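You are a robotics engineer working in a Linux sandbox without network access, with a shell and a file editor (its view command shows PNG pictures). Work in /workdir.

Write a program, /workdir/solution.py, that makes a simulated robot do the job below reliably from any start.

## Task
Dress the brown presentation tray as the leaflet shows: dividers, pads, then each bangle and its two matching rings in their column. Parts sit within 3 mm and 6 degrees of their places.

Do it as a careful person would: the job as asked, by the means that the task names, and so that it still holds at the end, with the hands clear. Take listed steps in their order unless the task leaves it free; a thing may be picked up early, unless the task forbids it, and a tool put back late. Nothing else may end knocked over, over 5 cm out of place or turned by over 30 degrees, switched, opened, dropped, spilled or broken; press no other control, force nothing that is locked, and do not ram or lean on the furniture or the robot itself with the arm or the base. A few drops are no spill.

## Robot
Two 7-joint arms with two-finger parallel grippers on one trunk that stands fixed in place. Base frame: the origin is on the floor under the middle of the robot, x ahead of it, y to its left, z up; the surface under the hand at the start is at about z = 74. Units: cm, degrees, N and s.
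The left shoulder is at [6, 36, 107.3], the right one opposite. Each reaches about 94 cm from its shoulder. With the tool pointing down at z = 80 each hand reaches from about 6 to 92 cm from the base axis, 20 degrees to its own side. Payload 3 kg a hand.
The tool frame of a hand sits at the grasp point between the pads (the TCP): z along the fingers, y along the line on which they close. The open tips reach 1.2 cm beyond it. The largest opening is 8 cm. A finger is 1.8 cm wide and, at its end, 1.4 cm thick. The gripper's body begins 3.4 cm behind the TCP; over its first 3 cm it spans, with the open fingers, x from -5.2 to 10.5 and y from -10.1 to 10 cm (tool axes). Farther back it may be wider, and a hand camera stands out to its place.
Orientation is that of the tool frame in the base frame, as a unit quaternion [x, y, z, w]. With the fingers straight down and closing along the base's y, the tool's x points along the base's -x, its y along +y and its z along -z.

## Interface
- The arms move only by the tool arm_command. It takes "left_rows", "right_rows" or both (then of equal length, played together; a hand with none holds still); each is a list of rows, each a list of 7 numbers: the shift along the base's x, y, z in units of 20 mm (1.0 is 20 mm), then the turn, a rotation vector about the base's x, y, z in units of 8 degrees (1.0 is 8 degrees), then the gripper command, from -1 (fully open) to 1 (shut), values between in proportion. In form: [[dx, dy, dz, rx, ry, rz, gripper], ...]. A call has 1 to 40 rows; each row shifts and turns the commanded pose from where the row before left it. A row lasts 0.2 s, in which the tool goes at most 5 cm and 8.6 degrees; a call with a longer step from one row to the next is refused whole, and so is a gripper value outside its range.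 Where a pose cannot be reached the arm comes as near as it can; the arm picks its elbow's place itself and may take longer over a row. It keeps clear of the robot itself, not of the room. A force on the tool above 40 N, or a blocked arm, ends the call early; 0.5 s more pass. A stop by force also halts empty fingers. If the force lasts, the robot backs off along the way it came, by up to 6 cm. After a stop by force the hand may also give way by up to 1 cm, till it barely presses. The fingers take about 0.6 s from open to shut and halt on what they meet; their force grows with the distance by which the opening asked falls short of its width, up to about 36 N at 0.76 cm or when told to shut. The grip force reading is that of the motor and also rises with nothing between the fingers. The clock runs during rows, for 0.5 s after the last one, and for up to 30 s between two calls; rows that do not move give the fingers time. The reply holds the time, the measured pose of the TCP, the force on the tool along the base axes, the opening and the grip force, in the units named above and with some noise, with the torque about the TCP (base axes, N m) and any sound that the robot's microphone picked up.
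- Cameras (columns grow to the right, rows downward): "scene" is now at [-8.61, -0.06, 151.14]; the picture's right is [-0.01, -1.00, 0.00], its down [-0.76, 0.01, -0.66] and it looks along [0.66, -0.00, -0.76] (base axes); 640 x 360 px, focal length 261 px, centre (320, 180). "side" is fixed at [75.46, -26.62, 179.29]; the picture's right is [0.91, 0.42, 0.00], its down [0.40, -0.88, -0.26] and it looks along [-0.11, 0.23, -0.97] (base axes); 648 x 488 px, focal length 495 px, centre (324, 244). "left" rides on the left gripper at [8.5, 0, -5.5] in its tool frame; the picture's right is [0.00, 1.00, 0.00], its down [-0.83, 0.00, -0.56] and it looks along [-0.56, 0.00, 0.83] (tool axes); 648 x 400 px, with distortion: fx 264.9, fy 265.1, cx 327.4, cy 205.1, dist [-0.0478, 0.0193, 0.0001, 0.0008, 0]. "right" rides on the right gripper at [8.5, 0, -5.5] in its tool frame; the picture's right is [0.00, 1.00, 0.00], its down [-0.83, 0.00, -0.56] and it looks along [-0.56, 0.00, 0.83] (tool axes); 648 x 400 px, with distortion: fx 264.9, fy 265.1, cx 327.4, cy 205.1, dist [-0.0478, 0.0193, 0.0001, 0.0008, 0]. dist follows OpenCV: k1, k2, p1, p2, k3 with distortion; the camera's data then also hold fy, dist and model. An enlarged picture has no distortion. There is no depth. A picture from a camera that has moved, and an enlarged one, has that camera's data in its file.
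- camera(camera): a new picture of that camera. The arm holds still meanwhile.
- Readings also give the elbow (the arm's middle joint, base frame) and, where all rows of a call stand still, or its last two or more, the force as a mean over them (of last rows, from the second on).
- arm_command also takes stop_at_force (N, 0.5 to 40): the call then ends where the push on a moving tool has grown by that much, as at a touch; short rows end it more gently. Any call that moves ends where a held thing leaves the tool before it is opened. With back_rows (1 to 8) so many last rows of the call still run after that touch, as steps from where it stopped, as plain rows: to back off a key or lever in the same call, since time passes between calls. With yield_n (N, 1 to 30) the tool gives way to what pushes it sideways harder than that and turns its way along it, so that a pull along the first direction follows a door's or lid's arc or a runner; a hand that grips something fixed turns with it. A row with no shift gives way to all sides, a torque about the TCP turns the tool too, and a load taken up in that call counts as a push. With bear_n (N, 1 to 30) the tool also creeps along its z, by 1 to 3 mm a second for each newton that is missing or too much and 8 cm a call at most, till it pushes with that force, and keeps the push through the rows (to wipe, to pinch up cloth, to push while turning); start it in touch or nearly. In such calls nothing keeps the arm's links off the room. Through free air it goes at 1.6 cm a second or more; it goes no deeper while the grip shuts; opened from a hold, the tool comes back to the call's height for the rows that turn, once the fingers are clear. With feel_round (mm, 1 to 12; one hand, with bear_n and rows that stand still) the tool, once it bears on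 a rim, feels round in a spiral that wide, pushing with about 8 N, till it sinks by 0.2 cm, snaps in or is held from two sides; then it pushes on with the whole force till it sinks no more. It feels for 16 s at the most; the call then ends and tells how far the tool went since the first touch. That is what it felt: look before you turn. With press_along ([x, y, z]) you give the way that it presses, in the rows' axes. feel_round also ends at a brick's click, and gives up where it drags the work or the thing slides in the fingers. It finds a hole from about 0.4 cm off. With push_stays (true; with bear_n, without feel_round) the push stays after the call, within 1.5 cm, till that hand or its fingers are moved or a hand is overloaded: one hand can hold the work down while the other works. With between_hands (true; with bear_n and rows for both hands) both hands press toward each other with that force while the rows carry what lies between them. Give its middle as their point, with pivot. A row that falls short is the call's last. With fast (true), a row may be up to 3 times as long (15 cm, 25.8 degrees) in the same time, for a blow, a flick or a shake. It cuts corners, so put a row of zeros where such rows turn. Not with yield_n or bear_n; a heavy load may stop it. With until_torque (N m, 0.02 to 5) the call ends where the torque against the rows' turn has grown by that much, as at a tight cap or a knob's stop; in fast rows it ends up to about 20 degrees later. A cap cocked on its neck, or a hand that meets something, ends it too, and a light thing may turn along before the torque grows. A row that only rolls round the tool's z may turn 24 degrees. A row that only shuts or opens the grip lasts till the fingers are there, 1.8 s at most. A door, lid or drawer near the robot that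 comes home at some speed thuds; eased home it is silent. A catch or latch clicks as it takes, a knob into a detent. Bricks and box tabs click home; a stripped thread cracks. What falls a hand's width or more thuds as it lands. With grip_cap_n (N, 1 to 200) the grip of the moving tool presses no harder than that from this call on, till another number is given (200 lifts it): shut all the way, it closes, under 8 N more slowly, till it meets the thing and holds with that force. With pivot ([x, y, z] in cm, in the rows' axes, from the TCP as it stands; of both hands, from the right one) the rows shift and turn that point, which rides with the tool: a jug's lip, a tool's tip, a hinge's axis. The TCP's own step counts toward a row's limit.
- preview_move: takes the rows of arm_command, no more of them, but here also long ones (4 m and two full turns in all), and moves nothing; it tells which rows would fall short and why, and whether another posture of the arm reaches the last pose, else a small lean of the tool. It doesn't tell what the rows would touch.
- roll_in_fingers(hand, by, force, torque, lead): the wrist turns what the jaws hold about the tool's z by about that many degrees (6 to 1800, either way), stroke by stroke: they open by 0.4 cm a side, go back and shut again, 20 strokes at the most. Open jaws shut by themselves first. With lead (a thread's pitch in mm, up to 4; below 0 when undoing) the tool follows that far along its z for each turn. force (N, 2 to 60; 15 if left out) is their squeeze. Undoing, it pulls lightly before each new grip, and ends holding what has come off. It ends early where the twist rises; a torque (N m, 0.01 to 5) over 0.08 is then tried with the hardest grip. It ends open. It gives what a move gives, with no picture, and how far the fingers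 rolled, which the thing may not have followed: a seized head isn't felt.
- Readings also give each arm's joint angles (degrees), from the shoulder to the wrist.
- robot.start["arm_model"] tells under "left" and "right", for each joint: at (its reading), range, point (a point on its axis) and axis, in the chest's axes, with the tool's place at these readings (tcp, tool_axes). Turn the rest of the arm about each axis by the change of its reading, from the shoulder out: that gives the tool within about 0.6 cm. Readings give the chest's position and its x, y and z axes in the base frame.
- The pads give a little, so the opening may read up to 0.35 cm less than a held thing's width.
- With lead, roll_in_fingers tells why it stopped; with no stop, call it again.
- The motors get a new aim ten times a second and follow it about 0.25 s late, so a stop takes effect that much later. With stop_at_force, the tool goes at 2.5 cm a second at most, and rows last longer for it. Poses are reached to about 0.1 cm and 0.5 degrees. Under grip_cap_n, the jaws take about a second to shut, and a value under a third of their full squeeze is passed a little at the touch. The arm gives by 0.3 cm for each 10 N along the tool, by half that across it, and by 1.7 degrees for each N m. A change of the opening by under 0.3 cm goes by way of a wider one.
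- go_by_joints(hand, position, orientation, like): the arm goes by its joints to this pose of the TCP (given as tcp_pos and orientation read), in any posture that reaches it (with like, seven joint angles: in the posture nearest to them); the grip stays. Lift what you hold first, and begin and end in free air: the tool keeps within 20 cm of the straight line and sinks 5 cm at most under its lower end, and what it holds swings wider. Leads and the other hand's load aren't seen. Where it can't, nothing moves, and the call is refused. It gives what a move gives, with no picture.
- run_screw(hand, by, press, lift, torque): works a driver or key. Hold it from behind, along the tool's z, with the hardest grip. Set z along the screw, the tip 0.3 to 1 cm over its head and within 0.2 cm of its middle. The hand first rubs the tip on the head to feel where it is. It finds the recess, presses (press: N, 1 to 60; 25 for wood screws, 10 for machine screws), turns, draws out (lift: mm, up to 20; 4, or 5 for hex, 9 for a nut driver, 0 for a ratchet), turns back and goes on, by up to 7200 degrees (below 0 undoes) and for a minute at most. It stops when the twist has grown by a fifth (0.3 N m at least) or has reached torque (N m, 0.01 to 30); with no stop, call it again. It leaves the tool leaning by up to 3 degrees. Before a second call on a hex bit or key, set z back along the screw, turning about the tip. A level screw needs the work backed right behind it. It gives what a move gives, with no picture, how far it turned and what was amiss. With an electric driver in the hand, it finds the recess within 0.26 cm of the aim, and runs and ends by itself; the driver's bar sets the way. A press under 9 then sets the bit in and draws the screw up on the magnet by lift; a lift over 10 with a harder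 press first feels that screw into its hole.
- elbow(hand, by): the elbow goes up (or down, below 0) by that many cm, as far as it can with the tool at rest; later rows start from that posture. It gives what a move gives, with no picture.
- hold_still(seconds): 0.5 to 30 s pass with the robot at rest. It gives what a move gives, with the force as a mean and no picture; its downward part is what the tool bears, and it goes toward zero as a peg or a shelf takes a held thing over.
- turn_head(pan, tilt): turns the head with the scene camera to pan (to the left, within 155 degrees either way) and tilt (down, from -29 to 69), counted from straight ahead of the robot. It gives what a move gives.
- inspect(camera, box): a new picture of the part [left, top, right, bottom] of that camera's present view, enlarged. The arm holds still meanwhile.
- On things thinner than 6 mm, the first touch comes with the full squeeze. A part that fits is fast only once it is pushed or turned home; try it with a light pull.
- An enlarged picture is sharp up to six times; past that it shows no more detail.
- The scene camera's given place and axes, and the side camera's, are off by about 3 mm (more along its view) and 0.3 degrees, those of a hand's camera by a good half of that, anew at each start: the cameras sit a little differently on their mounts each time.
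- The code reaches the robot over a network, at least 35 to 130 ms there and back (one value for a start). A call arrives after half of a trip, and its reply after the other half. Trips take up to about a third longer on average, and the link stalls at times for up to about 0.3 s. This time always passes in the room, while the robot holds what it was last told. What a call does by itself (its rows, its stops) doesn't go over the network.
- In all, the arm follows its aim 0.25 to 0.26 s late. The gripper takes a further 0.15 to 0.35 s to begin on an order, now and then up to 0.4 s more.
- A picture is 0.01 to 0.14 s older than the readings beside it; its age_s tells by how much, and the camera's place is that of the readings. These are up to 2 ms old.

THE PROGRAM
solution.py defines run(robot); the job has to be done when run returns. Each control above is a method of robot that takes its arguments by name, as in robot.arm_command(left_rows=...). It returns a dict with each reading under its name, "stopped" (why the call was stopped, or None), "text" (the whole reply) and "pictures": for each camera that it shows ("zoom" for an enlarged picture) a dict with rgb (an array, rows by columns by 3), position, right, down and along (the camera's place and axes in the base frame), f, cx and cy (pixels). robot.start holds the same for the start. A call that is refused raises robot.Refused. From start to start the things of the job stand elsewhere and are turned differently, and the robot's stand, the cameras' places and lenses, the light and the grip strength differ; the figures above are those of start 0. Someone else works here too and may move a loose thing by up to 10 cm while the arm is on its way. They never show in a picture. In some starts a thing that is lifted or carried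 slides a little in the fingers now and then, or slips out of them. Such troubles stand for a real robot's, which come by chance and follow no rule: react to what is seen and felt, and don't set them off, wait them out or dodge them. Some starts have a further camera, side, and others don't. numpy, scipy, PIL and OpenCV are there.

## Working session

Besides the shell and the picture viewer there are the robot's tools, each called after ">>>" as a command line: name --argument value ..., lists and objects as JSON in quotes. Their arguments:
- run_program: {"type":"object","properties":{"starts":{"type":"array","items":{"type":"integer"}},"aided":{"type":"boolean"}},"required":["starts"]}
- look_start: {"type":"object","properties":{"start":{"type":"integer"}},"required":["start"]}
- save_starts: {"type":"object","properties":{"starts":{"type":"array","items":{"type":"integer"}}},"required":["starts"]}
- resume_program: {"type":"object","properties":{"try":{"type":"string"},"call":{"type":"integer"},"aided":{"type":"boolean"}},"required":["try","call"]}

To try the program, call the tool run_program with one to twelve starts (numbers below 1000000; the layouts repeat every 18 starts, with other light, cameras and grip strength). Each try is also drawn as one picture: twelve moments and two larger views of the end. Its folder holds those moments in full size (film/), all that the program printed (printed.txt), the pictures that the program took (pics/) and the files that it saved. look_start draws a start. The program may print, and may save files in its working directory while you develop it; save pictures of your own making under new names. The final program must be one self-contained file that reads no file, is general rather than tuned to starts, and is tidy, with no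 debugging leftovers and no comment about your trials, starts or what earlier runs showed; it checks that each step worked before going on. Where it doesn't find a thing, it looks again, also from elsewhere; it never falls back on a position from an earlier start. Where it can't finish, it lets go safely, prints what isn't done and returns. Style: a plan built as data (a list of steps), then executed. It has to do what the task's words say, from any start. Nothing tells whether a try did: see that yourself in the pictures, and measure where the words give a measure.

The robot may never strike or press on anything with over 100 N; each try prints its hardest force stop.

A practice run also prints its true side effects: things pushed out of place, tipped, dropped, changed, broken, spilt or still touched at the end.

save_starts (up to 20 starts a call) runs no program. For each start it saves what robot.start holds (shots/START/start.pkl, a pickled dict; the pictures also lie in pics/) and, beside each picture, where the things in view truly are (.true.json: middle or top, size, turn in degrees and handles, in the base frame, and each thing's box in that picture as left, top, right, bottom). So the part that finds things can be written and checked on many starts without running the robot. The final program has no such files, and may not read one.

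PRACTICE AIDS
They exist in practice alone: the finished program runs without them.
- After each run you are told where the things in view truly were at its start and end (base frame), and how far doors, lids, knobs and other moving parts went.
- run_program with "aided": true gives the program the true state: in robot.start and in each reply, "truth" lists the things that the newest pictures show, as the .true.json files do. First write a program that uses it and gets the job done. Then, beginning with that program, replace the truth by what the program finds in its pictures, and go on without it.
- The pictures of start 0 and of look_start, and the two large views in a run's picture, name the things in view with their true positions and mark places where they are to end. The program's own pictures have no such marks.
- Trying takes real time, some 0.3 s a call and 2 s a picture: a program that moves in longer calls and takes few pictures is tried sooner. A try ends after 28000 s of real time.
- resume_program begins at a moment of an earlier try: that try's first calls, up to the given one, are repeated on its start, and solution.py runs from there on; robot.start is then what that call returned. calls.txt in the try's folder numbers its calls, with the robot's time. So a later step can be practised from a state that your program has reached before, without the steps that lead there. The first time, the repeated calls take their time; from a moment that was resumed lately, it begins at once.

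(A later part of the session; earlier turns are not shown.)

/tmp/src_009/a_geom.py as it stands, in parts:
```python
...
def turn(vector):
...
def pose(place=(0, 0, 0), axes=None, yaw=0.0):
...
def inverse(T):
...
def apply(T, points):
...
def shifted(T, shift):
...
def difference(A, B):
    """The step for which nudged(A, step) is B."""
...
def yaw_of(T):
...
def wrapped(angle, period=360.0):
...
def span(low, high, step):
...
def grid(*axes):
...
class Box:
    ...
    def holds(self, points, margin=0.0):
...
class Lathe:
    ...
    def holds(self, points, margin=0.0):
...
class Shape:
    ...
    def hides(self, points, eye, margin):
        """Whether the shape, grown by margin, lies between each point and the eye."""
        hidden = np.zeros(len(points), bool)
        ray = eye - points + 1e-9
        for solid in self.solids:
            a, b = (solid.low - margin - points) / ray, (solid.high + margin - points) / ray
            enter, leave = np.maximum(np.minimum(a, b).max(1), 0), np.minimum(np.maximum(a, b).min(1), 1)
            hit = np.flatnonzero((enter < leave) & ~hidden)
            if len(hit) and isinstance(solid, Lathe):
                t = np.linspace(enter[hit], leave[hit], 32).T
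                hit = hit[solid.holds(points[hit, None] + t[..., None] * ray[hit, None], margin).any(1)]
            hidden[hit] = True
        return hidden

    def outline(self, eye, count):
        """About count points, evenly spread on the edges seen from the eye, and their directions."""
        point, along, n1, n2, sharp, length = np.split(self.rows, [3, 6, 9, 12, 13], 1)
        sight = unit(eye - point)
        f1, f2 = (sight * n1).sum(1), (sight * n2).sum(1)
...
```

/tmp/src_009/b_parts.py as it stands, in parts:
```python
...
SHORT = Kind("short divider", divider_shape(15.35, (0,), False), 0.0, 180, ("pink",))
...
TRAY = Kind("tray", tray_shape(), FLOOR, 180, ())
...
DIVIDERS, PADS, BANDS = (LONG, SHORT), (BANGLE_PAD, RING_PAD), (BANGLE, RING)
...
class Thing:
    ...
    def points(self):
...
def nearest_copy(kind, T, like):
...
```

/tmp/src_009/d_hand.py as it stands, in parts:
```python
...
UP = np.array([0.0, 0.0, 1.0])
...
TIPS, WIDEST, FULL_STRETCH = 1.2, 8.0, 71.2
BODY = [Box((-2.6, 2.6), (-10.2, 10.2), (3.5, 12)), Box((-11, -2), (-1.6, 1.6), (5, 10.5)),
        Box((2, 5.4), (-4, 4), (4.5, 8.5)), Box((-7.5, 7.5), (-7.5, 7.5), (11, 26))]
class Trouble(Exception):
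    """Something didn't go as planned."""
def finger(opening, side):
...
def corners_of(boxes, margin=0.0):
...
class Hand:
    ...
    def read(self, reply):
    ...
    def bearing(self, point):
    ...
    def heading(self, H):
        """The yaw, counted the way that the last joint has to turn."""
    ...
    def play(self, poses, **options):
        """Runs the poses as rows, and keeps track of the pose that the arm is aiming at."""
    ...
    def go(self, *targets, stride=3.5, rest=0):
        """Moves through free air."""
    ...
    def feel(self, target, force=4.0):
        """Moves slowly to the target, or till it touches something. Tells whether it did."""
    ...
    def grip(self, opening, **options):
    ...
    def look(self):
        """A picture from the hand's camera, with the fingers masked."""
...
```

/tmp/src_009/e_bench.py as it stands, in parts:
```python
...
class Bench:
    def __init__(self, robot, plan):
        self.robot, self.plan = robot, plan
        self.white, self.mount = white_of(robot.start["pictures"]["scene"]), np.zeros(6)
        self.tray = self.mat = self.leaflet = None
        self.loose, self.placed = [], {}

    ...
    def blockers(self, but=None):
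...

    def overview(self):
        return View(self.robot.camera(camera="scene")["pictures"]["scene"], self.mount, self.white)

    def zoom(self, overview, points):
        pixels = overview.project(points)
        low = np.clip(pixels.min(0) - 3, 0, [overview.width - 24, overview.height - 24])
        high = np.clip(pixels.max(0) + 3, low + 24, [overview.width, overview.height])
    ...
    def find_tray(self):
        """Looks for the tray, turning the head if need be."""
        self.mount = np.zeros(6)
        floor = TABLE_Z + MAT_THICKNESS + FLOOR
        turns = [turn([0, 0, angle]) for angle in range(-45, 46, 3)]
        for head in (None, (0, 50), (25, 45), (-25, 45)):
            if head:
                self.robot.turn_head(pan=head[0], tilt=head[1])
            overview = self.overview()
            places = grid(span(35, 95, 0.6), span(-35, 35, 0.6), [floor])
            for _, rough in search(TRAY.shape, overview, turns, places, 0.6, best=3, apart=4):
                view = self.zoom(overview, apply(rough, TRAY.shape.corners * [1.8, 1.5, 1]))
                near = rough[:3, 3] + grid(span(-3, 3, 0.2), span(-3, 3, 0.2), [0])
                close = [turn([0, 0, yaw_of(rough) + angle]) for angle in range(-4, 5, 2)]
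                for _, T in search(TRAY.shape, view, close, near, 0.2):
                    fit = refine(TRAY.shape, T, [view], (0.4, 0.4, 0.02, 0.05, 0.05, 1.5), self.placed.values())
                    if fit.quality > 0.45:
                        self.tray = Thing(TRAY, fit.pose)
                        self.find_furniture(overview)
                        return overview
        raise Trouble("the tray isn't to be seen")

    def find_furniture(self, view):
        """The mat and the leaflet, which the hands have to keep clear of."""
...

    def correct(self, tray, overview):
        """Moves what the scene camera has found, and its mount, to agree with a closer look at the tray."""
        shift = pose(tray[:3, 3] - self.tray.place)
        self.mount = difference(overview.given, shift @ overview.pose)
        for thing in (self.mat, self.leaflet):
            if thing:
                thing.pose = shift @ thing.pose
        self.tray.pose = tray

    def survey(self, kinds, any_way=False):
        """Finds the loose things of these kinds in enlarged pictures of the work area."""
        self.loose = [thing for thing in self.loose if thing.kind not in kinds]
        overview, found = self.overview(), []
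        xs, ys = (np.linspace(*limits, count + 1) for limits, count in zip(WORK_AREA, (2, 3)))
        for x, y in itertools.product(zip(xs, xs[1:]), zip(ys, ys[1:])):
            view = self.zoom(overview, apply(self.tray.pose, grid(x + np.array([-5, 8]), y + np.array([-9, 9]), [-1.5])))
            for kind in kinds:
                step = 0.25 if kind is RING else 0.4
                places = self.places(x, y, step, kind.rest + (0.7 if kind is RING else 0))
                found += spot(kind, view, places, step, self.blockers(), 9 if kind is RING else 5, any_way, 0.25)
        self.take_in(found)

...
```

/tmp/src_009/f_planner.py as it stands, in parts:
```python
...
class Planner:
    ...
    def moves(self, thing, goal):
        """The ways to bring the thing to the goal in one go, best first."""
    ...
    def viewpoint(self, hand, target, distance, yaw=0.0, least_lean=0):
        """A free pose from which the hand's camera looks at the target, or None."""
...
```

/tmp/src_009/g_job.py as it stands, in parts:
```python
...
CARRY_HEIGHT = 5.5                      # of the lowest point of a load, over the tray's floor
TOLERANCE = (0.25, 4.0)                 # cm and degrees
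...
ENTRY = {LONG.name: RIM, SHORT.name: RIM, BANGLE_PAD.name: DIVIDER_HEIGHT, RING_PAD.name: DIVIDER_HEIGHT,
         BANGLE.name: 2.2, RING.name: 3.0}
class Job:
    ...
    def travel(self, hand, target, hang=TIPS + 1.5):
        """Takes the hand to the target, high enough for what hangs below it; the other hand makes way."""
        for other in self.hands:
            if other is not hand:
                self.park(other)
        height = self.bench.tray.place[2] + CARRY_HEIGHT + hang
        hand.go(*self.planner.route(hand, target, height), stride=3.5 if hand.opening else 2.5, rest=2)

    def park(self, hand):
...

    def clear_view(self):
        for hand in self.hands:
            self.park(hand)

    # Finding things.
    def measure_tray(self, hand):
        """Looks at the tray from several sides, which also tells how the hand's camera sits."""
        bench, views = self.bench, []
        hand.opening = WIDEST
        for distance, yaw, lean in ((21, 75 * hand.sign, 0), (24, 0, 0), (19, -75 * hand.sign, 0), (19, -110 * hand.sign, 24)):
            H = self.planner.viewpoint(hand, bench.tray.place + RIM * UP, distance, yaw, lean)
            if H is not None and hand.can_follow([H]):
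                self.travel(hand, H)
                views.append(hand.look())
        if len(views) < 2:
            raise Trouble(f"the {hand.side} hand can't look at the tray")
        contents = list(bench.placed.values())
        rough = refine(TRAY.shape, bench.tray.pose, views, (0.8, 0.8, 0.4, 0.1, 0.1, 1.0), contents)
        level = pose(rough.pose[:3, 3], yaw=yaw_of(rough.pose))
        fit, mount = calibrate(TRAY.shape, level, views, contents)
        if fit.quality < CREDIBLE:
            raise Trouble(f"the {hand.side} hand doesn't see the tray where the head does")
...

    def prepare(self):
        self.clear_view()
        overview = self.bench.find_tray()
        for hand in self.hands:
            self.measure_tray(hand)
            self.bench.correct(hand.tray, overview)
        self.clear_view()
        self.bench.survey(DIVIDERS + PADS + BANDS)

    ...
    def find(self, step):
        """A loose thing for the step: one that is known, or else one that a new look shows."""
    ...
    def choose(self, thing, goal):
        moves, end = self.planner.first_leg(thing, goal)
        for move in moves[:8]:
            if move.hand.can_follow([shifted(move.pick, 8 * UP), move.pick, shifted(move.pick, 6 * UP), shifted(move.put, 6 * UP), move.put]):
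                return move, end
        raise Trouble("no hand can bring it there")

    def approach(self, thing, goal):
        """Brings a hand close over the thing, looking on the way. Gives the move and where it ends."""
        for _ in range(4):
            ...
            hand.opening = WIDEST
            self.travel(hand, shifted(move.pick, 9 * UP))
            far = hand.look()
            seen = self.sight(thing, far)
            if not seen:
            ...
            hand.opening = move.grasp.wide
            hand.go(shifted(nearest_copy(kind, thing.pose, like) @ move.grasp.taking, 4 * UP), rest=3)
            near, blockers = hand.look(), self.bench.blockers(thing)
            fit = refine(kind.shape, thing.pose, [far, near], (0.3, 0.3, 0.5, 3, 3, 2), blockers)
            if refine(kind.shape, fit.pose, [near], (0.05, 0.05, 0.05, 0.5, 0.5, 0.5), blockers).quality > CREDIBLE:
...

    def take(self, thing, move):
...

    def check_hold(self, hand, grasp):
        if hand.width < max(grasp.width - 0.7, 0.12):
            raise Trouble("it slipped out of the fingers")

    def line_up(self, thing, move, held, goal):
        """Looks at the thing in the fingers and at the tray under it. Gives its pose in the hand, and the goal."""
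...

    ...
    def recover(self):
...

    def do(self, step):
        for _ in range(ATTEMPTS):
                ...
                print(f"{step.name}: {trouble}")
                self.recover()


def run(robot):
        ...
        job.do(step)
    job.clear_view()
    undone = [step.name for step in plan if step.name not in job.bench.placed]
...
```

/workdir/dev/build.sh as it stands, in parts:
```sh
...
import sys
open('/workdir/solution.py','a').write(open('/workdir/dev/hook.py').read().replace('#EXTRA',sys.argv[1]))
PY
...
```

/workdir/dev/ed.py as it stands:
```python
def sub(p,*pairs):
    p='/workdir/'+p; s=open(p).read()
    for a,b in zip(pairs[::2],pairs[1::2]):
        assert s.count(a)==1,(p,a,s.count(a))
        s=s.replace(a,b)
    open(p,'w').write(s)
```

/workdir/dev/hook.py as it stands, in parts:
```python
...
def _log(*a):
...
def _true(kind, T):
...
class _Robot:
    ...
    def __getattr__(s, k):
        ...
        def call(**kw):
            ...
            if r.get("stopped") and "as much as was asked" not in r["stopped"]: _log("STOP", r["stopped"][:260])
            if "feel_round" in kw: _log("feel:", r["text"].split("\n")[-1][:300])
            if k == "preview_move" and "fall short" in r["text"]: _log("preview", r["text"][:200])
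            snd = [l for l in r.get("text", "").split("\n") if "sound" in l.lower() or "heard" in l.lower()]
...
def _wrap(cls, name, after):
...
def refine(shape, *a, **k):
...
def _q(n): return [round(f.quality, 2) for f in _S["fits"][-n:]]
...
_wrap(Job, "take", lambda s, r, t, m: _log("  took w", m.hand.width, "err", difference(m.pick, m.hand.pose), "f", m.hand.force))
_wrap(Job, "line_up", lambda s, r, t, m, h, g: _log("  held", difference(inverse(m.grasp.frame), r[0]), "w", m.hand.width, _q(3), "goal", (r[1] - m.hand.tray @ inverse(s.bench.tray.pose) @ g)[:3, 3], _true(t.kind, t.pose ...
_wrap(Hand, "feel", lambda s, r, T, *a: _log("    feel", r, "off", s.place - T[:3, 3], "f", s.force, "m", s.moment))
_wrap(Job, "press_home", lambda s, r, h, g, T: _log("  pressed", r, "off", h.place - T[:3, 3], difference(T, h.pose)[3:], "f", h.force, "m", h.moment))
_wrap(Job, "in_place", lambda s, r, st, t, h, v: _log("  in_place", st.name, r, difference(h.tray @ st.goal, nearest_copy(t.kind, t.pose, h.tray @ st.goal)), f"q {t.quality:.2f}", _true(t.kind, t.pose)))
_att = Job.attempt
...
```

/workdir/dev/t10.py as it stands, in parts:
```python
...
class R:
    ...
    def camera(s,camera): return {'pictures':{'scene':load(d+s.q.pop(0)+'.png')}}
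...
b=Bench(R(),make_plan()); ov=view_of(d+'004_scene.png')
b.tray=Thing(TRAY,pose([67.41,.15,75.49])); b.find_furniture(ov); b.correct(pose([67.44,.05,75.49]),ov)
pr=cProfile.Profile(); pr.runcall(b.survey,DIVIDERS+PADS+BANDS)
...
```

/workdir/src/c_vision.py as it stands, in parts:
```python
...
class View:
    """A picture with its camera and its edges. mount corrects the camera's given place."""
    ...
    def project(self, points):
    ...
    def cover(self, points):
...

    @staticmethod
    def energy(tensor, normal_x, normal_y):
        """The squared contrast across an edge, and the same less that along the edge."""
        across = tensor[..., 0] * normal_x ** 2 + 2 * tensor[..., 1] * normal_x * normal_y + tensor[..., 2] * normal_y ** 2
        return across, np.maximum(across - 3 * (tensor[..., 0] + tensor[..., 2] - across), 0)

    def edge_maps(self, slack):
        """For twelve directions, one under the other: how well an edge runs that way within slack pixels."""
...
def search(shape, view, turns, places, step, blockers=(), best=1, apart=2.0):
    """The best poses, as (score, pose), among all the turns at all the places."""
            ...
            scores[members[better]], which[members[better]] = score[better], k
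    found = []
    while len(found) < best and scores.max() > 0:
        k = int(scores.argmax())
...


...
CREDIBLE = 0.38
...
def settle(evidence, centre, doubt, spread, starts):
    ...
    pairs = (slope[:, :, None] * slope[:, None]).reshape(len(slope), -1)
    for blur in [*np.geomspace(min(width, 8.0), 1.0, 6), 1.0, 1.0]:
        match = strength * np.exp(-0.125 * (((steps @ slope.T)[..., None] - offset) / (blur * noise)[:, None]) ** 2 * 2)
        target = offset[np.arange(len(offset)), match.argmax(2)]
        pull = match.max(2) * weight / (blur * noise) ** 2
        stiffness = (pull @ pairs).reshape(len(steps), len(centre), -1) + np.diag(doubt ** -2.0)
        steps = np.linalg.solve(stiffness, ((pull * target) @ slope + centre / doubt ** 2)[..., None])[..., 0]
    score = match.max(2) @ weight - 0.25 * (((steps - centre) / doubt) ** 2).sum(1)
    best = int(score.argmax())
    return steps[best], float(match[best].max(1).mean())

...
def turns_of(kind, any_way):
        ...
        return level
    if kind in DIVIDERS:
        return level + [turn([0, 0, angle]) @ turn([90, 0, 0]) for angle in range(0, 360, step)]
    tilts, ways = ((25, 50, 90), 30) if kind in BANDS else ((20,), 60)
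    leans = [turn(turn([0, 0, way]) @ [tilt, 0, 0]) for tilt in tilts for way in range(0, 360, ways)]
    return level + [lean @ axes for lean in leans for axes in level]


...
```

```bash
cd /workdir/dev; python - <<'E'
from ed import sub
sub('src/a_geom.py',
'''        hidden = np.zeros(len(points), bool)
        ray = eye - points + 1e-9
        for solid in self.solids:
            a, b = (solid.low - margin - points) / ray, (solid.high + margin - points) / ray
            enter, leave = np.maximum(np.minimum(a, b).max(1), 0), np.minimum(np.maximum(a, b).min(1), 1)
            hit = np.flatnonzero((enter < leave) & ~hidden)
            if len(hit) and isinstance(solid, Lathe):
                t = np.linspace(enter[hit], leave[hit], 32).T
                hit = hit[solid.holds(points[hit, None] + t[..., None] * ray[hit, None], margin).any(1)]
            hidden[hit] = True
        return hidden
''','''        hidden = np.zeros(len(points), bool)
        ray = eye - points + 1e-9
        origins, slowness = points.T.copy(), 1 / ray.T.copy()
        for solid in [self, *self.solids]:
            a, b = ((bound[:, None] - origins) * slowness for bound in (solid.low - margin, solid.high + margin))
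            enter, leave = np.minimum(a, b).max(0, initial=0), np.maximum(a, b).min(0, initial=1)
            hit = np.flatnonzero((enter < leave) & ~hidden)
            if len(hit) and isinstance(solid, Lathe):
                t = np.linspace(enter[hit], leave[hit], 24)
                hit = hit[solid.holds(points[hit] + t[..., None] * ray[hit], margin).any(0)]
            if solid is not self:
                hidden[hit] = True
            elif not len(hit):
                break
        return hidden
''')
sub('src/c_vision.py',
'''    for blur in [*np.geomspace(min(width, 8.0), 1.0, 6), 1.0, 1.0]:
        match = strength * np.exp(-0.125 * (((steps @ slope.T)[..., None] - offset) / (blur * noise)[:, None]) ** 2 * 2)
        target = offset[np.arange(len(offset)), match.argmax(2)]
        pull = match.max(2) * weight / (blur * noise) ** 2
''','''    for blur in [*np.geomspace(min(width, 8.0), 1.0, 6), 1.0, 1.0]:
        moved = steps @ slope.T
        match, target = np.zeros_like(moved), np.zeros_like(moved)
        for at, strong in zip(offset.T, strength.T):
            value = strong * np.exp(-0.25 * np.minimum(np.square((moved - at) / (blur * noise), dtype=np.float32), 60))
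            match, target = np.maximum(match, value), np.where(value > match, at, target)
        pull = match * weight / (blur * noise) ** 2
''',
'''    score = match.max(2) @ weight''','''    score = match @ weight''',
'''float(match[best].max(1).mean())''','''float(match[best].mean())''')
E
python t10.py | cut -c1-150 | grep -v '^$' | head -30
```

```text
         1934461 function calls (1934451 primitive calls) in 25.390 seconds
   Ordered by: cumulative time
   List reduced from 383 to 16 due to restriction <16>
   ncalls  tottime  percall  cumtime  percall filename:lineno(function)
        1    0.007    0.007   25.391   25.391 /workdir/src/e_bench.py:95(survey)
       36    0.042    0.001   24.403    0.678 /workdir/src/c_vision.py:267(spot)
       36    1.127    0.031   11.821    0.328 /workdir/src/c_vision.py:125(search)
      195    0.025    0.000   11.629    0.060 /workdir/src/c_vision.py:202(refine)
     2060    0.253    0.000    7.018    0.003 /workdir/src/c_vision.py:113(outline)
     1170    0.011    0.000    5.728    0.005 /workdir/src/c_vision.py:208(<genexpr>)
      585    0.153    0.000    5.717    0.010 /workdir/src/c_vision.py:162(gather)
      585    4.296    0.007    5.448    0.009 /workdir/src/c_vision.py:181(settle)
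     2060    1.166    0.001    5.072    0.002 /workdir/src/a_geom.py:192(outline)
     6519    1.026    0.000    2.783    0.000 /workdir/src/a_geom.py:174(hides)
     3230    2.643    0.001    2.643    0.001 {remap}
      585    0.503    0.001    2.539    0.004 /workdir/src/c_vision.py:98(edges_near)
       67    0.117    0.002    2.086    0.031 /workdir/src/c_vision.py:83(edge_maps)
    76130    1.560    0.000    1.560    0.000 {method 'reduce' of 'numpy.ufunc' objects}
     4459    0.040    0.000    1.420    0.000 /workdir/src/b_parts.py:90(hides)
     5900    0.042    0.000    1.281    0.000 /workdir/src/c_vision.py:142(<genexpr>)
18 [('short ', 0.77), ('bangle', 0.77), ('bangle', 0.76), ('short ', 0.74), ('bangle', 0.71), ('bangle', 0.68), ('ring p', 0.66), ('bangle', 0.64), ('
```

```bash
cd /workdir/dev; python - <<'E'
from ed import sub
sub('src/e_bench.py',
'''        self.tray = self.mat = self.leaflet = None
''','''        self.tray = self.mat = self.leaflet = self.overview = None
''',
'''    def overview(self):
        return View(self.robot.camera(camera="scene")["pictures"]["scene"], self.mount, self.white)

    def zoom(self, overview, points):
        pixels = overview.project(points)
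''','''    def zoom(self, points):
        overview = self.overview
        pixels = overview.project(points)
''',
'''            overview = self.overview()
            places = grid(span(35''','''            self.overview = View(self.robot.camera(camera="scene")["pictures"]["scene"], self.mount, self.white)
            places = grid(span(35''',
'search(TRAY.shape, overview, turns,','search(TRAY.shape, self.overview, turns,',
'self.zoom(overview, apply(rough,','self.zoom(apply(rough,',
'''                        self.find_furniture(overview)
                        return overview
''','''                        return self.find_furniture(self.overview)
''',
'def correct(self, tray, overview):','def correct(self, tray):',
'''        self.mount = difference(overview.given, shift @ overview.pose)
''','''        self.overview.pose = shift @ self.overview.pose
        self.mount = difference(self.overview.given, self.overview.pose)
''',
'''    def survey(self, kinds''','''    def tray_view(self, hand):
        """An enlarged picture of the tray and what is over it, made to agree with this hand's own measure of it."""
        view = self.zoom(apply(hand.tray, grid((-9, 11), (-15, 15), (0, 6))))
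        for box in BODY + finger(hand.width, -1) + finger(hand.width, 1):
            view.cover(apply(hand.pose, corners_of([box], 0.1)))
        fit = refine(TRAY.shape, hand.tray, [view], (0.2, 0.2, 0.02, 0.05, 0.05, 0.3), self.blockers(self.tray))
        if fit.quality > CREDIBLE:
            view.pose = hand.tray @ inverse(fit.pose) @ view.pose
        return view

    def survey(self, kinds''',
'''        overview, found = self.overview(), []
''','''        found = []
''',
'self.zoom(overview, apply(self.tray.pose, grid(x','self.zoom(apply(self.tray.pose, grid(x')

sub('src/g_job.py',
'''        for other in self.hands:
            if other is not hand:
                self.park(other)
        height =''','''        self.make_way(hand)
        height =''',
'''    def clear_view(self):
        for hand in self.hands:
            self.park(hand)
''','''    def make_way(self, hand=None):
        """Parks the hands, but for this one."""
        for other in self.hands:
            if other is not hand:
                self.park(other)

    def side_view(self, hand, thing):
        """A picture that shows a divider's face."""
        yaw = wrapped(yaw_of(thing.pose) + 90 - hand.bearing(thing.place), 180)
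        H = self.planner.viewpoint(hand, thing.place, 20, yaw)
        if H is None:
            raise Trouble("no hand can look at it from the side")
        self.travel(hand, H)
        return hand.look()
''',
'''        hand.opening = WIDEST
        for distance''','''        hand.opening = WIDEST
        self.make_way(hand)
        for distance''',
'''        self.clear_view()
        overview = self.bench.find_tray()
        for hand in self.hands:
            self.measure_tray(hand)
            self.bench.correct(hand.tray, overview)
        self.clear_view()
''','''        self.make_way()
        self.bench.find_tray()
        for hand in self.hands:
            self.measure_tray(hand)
            self.bench.correct(hand.tray)
        self.make_way()
''',
'''            self.clear_view()
            bench.survey((step.kind,))''','''            self.make_way()
            bench.survey((step.kind,))''',
'''        for move in moves[:8]:
''','''        for move in moves[:8]:
            self.make_way(move.hand)
''',
'''            self.travel(hand, shifted(move.pick, 9 * UP))
            far = hand.look()
''','''            if kind in DIVIDERS:
                far = self.side_view(hand, thing)
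            else:
                self.travel(hand, shifted(move.pick, 9 * UP))
                far = hand.look()
''',
'''            hand.go(shifted(nearest_copy(kind, thing.pose, like) @ move.grasp.taking, 4 * UP), rest=3)
''','''            pick = nearest_copy(kind, thing.pose, like) @ move.grasp.taking
            hand.go(*[shifted(pick, 8 * UP)] * (kind in DIVIDERS), shifted(pick, 4 * UP), rest=3)
''',
'''(0.3, 0.3, 0.5, 3, 3, 2), blockers)''','''(0.3, 0.3, 0.5, 0.5 if kind in DIVIDERS else 3, 3, 2), blockers)''',
'''    job.clear_view()''','''    job.make_way()''')

s=open('/workdir/src/g_job.py').read()
a=s.index('    def line_up('); b=s.index('    def do(self, step)')
s=s[:a]+'''    def measure_hold(self, thing, move, held):
        """Looks at the thing in the fingers. Gives its pose in the hand, and the hand's picture."""
        hand, kind = move.hand, thing.kind
        views = [hand.look()]
        self.check_hold(hand, move.grasp)
        thing.pose = hand.pose @ held
        doubt = np.array((0.3, 0.3, 0.3, 3, 3, 3))
        if kind in DIVIDERS:
            views.append(self.bench.tray_view(hand))
            doubt = np.array((0.4, 0.05, 0.3, 0.3, 2, 0.3))
        fit = max((refine(kind.shape, thing.pose, views, doubt * wider) for wider in (1, 3)), key=lambda fit: fit.quality)
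        if fit.quality > CREDIBLE:
            thing.pose = nearest_copy(kind, fit.pose, thing.pose)
        return inverse(hand.pose) @ thing.pose, views[0]

    def tray_under(self, hand, view):
        """The tray's pose as the hand sees it from here."""
        fit = refine(TRAY.shape, hand.tray, [view], (0.1, 0.1, 0.05, 0.05, 0.05, 0.1), self.bench.blockers(self.bench.tray))
        return fit.pose if fit.quality > CREDIBLE else hand.tray

    def press_home(self, hand, grasp, target):
        """Lowers a close-fitting thing into its place, feeling round where it stands on an edge."""
        hand.feel(shifted(target, -0.4 * UP), 5)
        for reach in (2, 2, 3):
            self.check_hold(hand, grasp)
            if hand.place[2] < target[2, 3] + 0.25:
                return True
            before = hand.place[2]
            hand.play([hand.aim] * 2, bear_n=8, feel_round=reach, press_along=[0, 0, -1])
        return hand.place[2] < target[2, 3] + 0.25

    def put(self, thing, move, goal, fitted):
        """Carries the thing to the goal and sets it down there, still in the fingers."""
        hand, grasp, kind, bench = move.hand, move.grasp, thing.kind, self.bench
        held = inverse(grasp.frame)
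        like = move.put @ held
        hang = move.put[2, 3] - like[2, 3] + kind.rest
        height = bench.tray.place[2] + CARRY_HEIGHT + hang
        show = move.put
        if kind is SHORT:
            turned = [pose(move.put[:3, 3], move.put[:3, :3] @ turn([0, 0, yaw])) for yaw in (-90, 90)]
            show = min(turned, key=lambda H: abs(hand.heading(H) - hand.heading(hand.aim)))
        for _ in range(3):
            self.travel(hand, shifted(show, UP * (height - show[2, 3])), hang)
            held, view = self.measure_hold(thing, move, held)
            place = self.tray_under(hand, view) @ inverse(bench.tray.pose) @ goal
            target = nearest_copy(kind, place, like) @ inverse(held)
            entry = shifted(target, UP * ((ENTRY[kind.name] if fitted else 0.5) + 0.5))
            hand.go(shifted(target, UP * max(height - target[2, 3], entry[2, 3] - target[2, 3])), entry, stride=1.5, rest=1)
            if fitted and kind not in BANDS:
                done = self.press_home(hand, grasp, target)
            else:
                hand.feel(shifted(target, -0.2 * UP), 3)
                done = hand.place[2] < target[2, 3] + (1.9 if fitted else 0.6)
            self.check_hold(hand, grasp)
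            if done:
                thing.pose = nearest_copy(kind, goal, like)
                return
            hand.go(shifted(hand.aim, 2.5 * UP), stride=1.0)
        raise Trouble("it doesn't go into its place")

    def put_back(self, thing, move):
        """Returns a thing that is still in the fingers to where it was taken."""
        hand, kind = move.hand, thing.kind
        self.travel(hand, shifted(move.pick, 4 * UP))
        if kind in DIVIDERS:
            self.press_home(hand, move.grasp, move.pick)
        else:
            hand.feel(move.pick)
        thing.pose = move.pick @ inverse(move.grasp.taking)

    def let_go(self, hand, grasp):
        hand.grip(grasp.slack)
        hand.go(shifted(hand.aim, 3 * UP), stride=1.0)
        hand.opening = WIDEST
        hand.go(shifted(hand.aim, 4 * UP), rest=3)

    def in_place(self, step, thing, hand):
        """Measures a thing that should be in its place."""
        goal, views = hand.tray @ step.goal, [hand.look()]
        if step.kind in DIVIDERS:
            views.append(self.side_view(hand, thing))
        fit = refine(step.kind.shape, goal, views, (0.3, 0.3, 0.4, 4, 4, 2), self.bench.blockers(thing))
        error = difference(goal, nearest_copy(step.kind, fit.pose, goal))
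        thing.pose, thing.quality = fit.pose, fit.quality
        return fit.quality > CREDIBLE and np.linalg.norm(error[:3]) < TOLERANCE[0] and np.linalg.norm(error[3:]) < TOLERANCE[1]

    def attempt(self, step):
        bench = self.bench
        thing = self.find(step)
        goal = bench.tray.pose @ step.goal
        for _ in range(2):
            move, end = self.approach(thing, goal)
            try:
                self.take(thing, move)
                self.put(thing, move, end, end is goal)
            except Trouble:
                if self.holds(move.hand, move.grasp):
                    self.put_back(thing, move)
                raise
            finally:
                self.let_go(move.hand, move.grasp)
            if end is goal:
                if not self.in_place(step, thing, move.hand):
                    raise Trouble("it doesn't sit right")
                bench.loose.remove(thing)
                bench.placed[step.name] = thing
                return

'''+s[b:]
s=s.replace('''                self.recover()
''','')
s=s.replace('''    def check_hold(self, hand, grasp):
        if hand.width < max(grasp.width - 0.7, 0.12):
''','''    @staticmethod
    def holds(hand, grasp):
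        return max(grasp.width - 0.7, 0.12) < hand.width < grasp.width + 0.3

    def check_hold(self, hand, grasp):
        if not self.holds(hand, grasp):
''')
open('/workdir/src/g_job.py','w').write(s)

sub('dev/hook.py',
'''_log("feel:", r["text"].split("\\n")[-1][:300])''','''_log("feel:", [l[:300] for l in r["text"].split("\\n") if not l.startswith(("left_", "right_", "chest", "head", "time"))])''',
'''_wrap(Job, "line_up", lambda s, r, t, m, h, g: _log("  held", difference(inverse(m.grasp.frame), r[0]), "w", m.hand.width, _q(3), "goal", (r[1] - m.hand.tray @ inverse(s.bench.tray.pose) @ g)[:3, 3], _true(t.kind, t.pose)))''',
'''_wrap(Job, "measure_hold", lambda s, r, t, m, h: _log("  held", difference(inverse(m.grasp.frame), r[0]), "w", m.hand.width, _q(3), _true(t.kind, t.pose)))
_wrap(Job, "tray_under", lambda s, r, h, v: _log("  tray_under", difference(h.tray, r), _q(1)))''',
'lambda s, r, st, t, h, v:','lambda s, r, st, t, h:')
E
sed -i 's/b.correct(pose(\[67.44,.05,75.49\]),ov)/b.overview=ov; b.correct(pose([67.44,.05,75.49]))/; s/q=\[.034_scene.,/q=[/' t10.py
python t10.py | tail -1 | cut -c1-100; ./build.sh dev 'DEV["troubles"]=2'
```

```text
18 [('short ', 0.77), ('bangle', 0.77), ('bangle', 0.76), ('short ', 0.74), ('bangle', 0.71), ('bang
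1400 solution.py
```

>>> run_program --starts '[0,2,3]' --aided true

```text
start 0: the program ran to its end; ended at 186 s after 96 calls; force stops 0; side effects: none; picture: runs/010_start0/film.png
truly, at the start (base frame, cm): long divider middle [76.9, -27.5, 76.5], turned -90.0 degrees; short divider middle [70.5, -27.5, 76.5], turned -90.0 degrees; short divider middle [73.7, -27.5, 76.5], turned -90.0 degrees; bangle pad middle [46.3, 19.7, 75.6], turned -151.0 degrees; red resin bangle middle [51.2, 6.0, 75.7], turned 93.0 degrees; ring pad middle [54.1, 39.3, 77.0], turned -95.0 degrees; yellow resin ring middle [60.5, -23.5, 76.4], turned -90.0 degrees; yellow resin ring middle [55.5, -18.5, 76.4], turned -90.0 degrees; bangle pad middle [65.0, 18.7, 76.6], turned -90.0 degrees; green resin bangle middle [84.0, 27.2, 74.8], turned -154.0 degrees; ring pad middle [74.3, 38.7, 77.0], turned 79.0 degrees; red resin ring middle [55.5, -28.5, 76.4], turned -90.0 degrees; red resin ring middle [60.5, -18.5, 76.4], turned -90.0 degrees; bangle pad middle [65.0, 37.5, 76.6], turned -90.0 degrees; yellow resin bangle middle [74.0, 17.9, 75.8], turned 69.0 degrees; ring pad middle [56.0, 18.7, 77.0], turned -90.0 degrees
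truly, at the end (base frame, cm): long divider middle [68.1, 0.0, 76.7], turned -89.0 degrees; short divider middle [68.0, 3.8, 76.7], turned -179.0 degrees; short divider middle [73.7, -27.5, 76.5], turned -90.0 degrees; bangle pad middle [46.3, 19.7, 75.6], turned -151.0 degrees; red resin bangle middle [51.2, 6.0, 75.7], turned 93.0 degrees; ring pad middle [54.1, 39.3, 77.0], turned -95.0 degrees; yellow resin ring middle [60.5, -23.5, 76.4], turned -90.0 degrees; yellow resin ring middle [55.5, -18.5, 76.4], turned -90.0 degrees; bangle pad middle [65.0, 18.7, 76.6], turned -90.0 degrees; green resin bangle middle [84.0, 27.2, 74.8], turned -154.0 degrees; ring pad middle [74.3, 38.7, 77.0], turned 79.0 degrees; red resin ring middle [55.5, -28.5, 76.4], turned -90.0 degrees; red resin ring middle [60.5, -18.5, 76.4], turned -90.0 degrees; bangle pad middle [65.0, 37.5, 76.6], turned -90.0 degrees; yellow resin bangle middle [74.0, 17.9, 75.8], turned 69.0 degrees; ring pad middle [56.0, 18.7, 77.0], turned -90.0 degrees
left short divider: it doesn't sit right
tion.py", line 1316, in do
    self.attempt(step)
    ~~~~~~~~~~~~^^^^^^
  File "solution.py", line 1390, in _attempt
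    if _S["troubles"] >= DEV.get("troubles", 99): raise SystemError("dev stop")
                                                  ^^^^^^^^^^^^^^^^^^^^^^^^^^^^^
SystemError: dev stop

start 2: the program ran to its end; ended at 209 s after 100 calls; force stops 0; side effects: none; picture: runs/010_start2/film.png
truly, at the start (base frame, cm): long divider middle [71.9, -22.5, 76.5], turned -90.0 degrees; short divider middle [65.5, -22.5, 76.5], turned -90.0 degrees; short divider middle [68.7, -22.5, 76.5], turned -90.0 degrees; bangle pad middle [41.1, 41.1, 75.6], turned -165.0 degrees; red resin bangle middle [63.9, 22.2, 75.8], turned -2.0 degrees; ring pad middle [56.5, 44.4, 77.0], turned -169.0 degrees; yellow resin ring middle [55.5, -18.5, 76.4], turned -90.0 degrees; yellow resin ring middle [50.5, -13.5, 76.4], turned -90.0 degrees; bangle pad middle [79.4, 37.0, 75.6], turned 108.0 degrees; green resin bangle middle [67.1, 44.6, 75.8], turned 38.0 degrees; ring pad middle [60.0, 33.1, 77.0], turned -90.0 degrees; red resin ring middle [50.5, -23.5, 76.4], turned -90.0 degrees; red resin ring middle [55.5, -13.5, 76.4], turned -90.0 degrees; bangle pad middle [42.2, 26.1, 75.6], turned 176.0 degrees; yellow resin bangle middle [69.3, 33.5, 75.8], turned -90.0 degrees; ring pad middle [42.4, 10.1, 76.5], turned -108.0 degrees
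truly, at the end (base frame, cm): long divider middle [62.2, 4.9, 76.7], turned -91.0 degrees; short divider middle [62.3, 8.7, 76.7], turned 179.0 degrees; short divider middle [62.1, 1.1, 76.7], turned 178.0 degrees; bangle pad middle [41.1, 41.1, 75.6], turned -165.0 degrees; red resin bangle middle [63.9, 22.2, 75.8], turned -2.0 degrees; ring pad middle [56.5, 44.4, 77.0], turned -169.0 degrees; yellow resin ring middle [55.5, -18.5, 76.4], turned -90.0 degrees; yellow resin ring middle [50.5, -13.5, 76.4], turned -90.0 degrees; bangle pad middle [79.4, 37.0, 75.6], turned 108.0 degrees; green resin bangle middle [67.1, 44.6, 75.8], turned 38.0 degrees; ring pad middle [60.0, 33.1, 77.0], turned -90.0 degrees; red resin ring middle [50.5, -23.5, 76.4], turned -90.0 degrees; red resin ring middle [55.5, -13.5, 76.4], turned -90.0 degrees; bangle pad middle [42.2, 26.1, 75.6], turned 176.0 degrees; yellow resin bangle middle [69.3, 33.5, 75.8], turned -90.0 degrees; ring pad middle [42.4, 10.1, 76.5], turned -108.0 degrees
right short divider: it doesn't sit right
tion.py", line 1316, in do
    self.attempt(step)
    ~~~~~~~~~~~~^^^^^^
  File "solution.py", line 1390, in _attempt
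    if _S["troubles"] >= DEV.get("troubles", 99): raise SystemError("dev stop")
                                                  ^^^^^^^^^^^^^^^^^^^^^^^^^^^^^
SystemError: dev stop

start 3: the program ran to its end; ended at 232 s after 118 calls; force stops 0; side effects: none; picture: runs/010_start3/film.png
truly, at the start (base frame, cm): long divider middle [76.9, -27.5, 76.5], turned -90.0 degrees; short divider middle [70.5, -27.5, 76.5], turned -90.0 degrees; short divider middle [73.7, -27.5, 76.5], turned -90.0 degrees; bangle pad middle [53.6, 37.2, 76.6], turned -170.0 degrees; red resin bangle middle [52.7, 14.8, 75.8], turned 28.0 degrees; ring pad middle [46.5, 26.0, 76.0], turned 156.0 degrees; yellow resin ring middle [60.5, -23.5, 76.4], turned -90.0 degrees; yellow resin ring middle [55.5, -18.5, 76.4], turned -90.0 degrees; bangle pad middle [65.0, 18.7, 76.6], turned -90.0 degrees; green resin bangle middle [76.6, 20.5, 75.8], turned -123.0 degrees; ring pad middle [65.0, 28.1, 77.0], turned -90.0 degrees; red resin ring middle [55.5, -28.5, 76.4], turned -90.0 degrees; red resin ring middle [60.5, -18.5, 76.4], turned -90.0 degrees; bangle pad middle [65.0, 37.5, 76.6], turned -90.0 degrees; yellow resin bangle middle [84.4, 35.1, 74.8], turned -7.0 degrees; ring pad middle [47.3, -6.9, 76.5], turned -169.0 degrees
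truly, at the end (base frame, cm): long divider middle [66.8, 0.0, 76.7], turned -90.0 degrees; short divider middle [66.8, 3.7, 76.7], turned -180.0 degrees; short divider middle [66.9, -3.7, 76.7], turned -180.0 degrees; bangle pad middle [53.6, 37.2, 76.6], turned -170.0 degrees; red resin bangle middle [52.7, 14.8, 75.8], turned 28.0 degrees; ring pad middle [46.5, 26.0, 76.0], turned 156.0 degrees; yellow resin ring middle [60.5, -23.5, 76.4], turned -90.0 degrees; yellow resin ring middle [55.5, -18.5, 76.4], turned -90.0 degrees; bangle pad middle [65.0, 18.7, 76.6], turned -90.0 degrees; green resin bangle middle [76.6, 20.5, 75.8], turned -123.0 degrees; ring pad middle [65.0, 28.1, 77.0], turned -90.0 degrees; red resin ring middle [55.5, -28.5, 76.4], turned -90.0 degrees; red resin ring middle [60.5, -18.5, 76.4], turned -90.0 degrees; bangle pad middle [65.0, 37.5, 76.6], turned -90.0 degrees; yellow resin bangle middle [84.4, 35.1, 74.8], turned -7.0 degrees; ring pad middle [47.3, -6.9, 76.5], turned -169.0 degrees
right short divider: it doesn't sit right
tion.py", line 1316, in do
    self.attempt(step)
    ~~~~~~~~~~~~^^^^^^
  File "solution.py", line 1390, in _attempt
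    if _S["troubles"] >= DEV.get("troubles", 99): raise SystemError("dev stop")
                                                  ^^^^^^^^^^^^^^^^^^^^^^^^^^^^^
SystemError: dev stop
```

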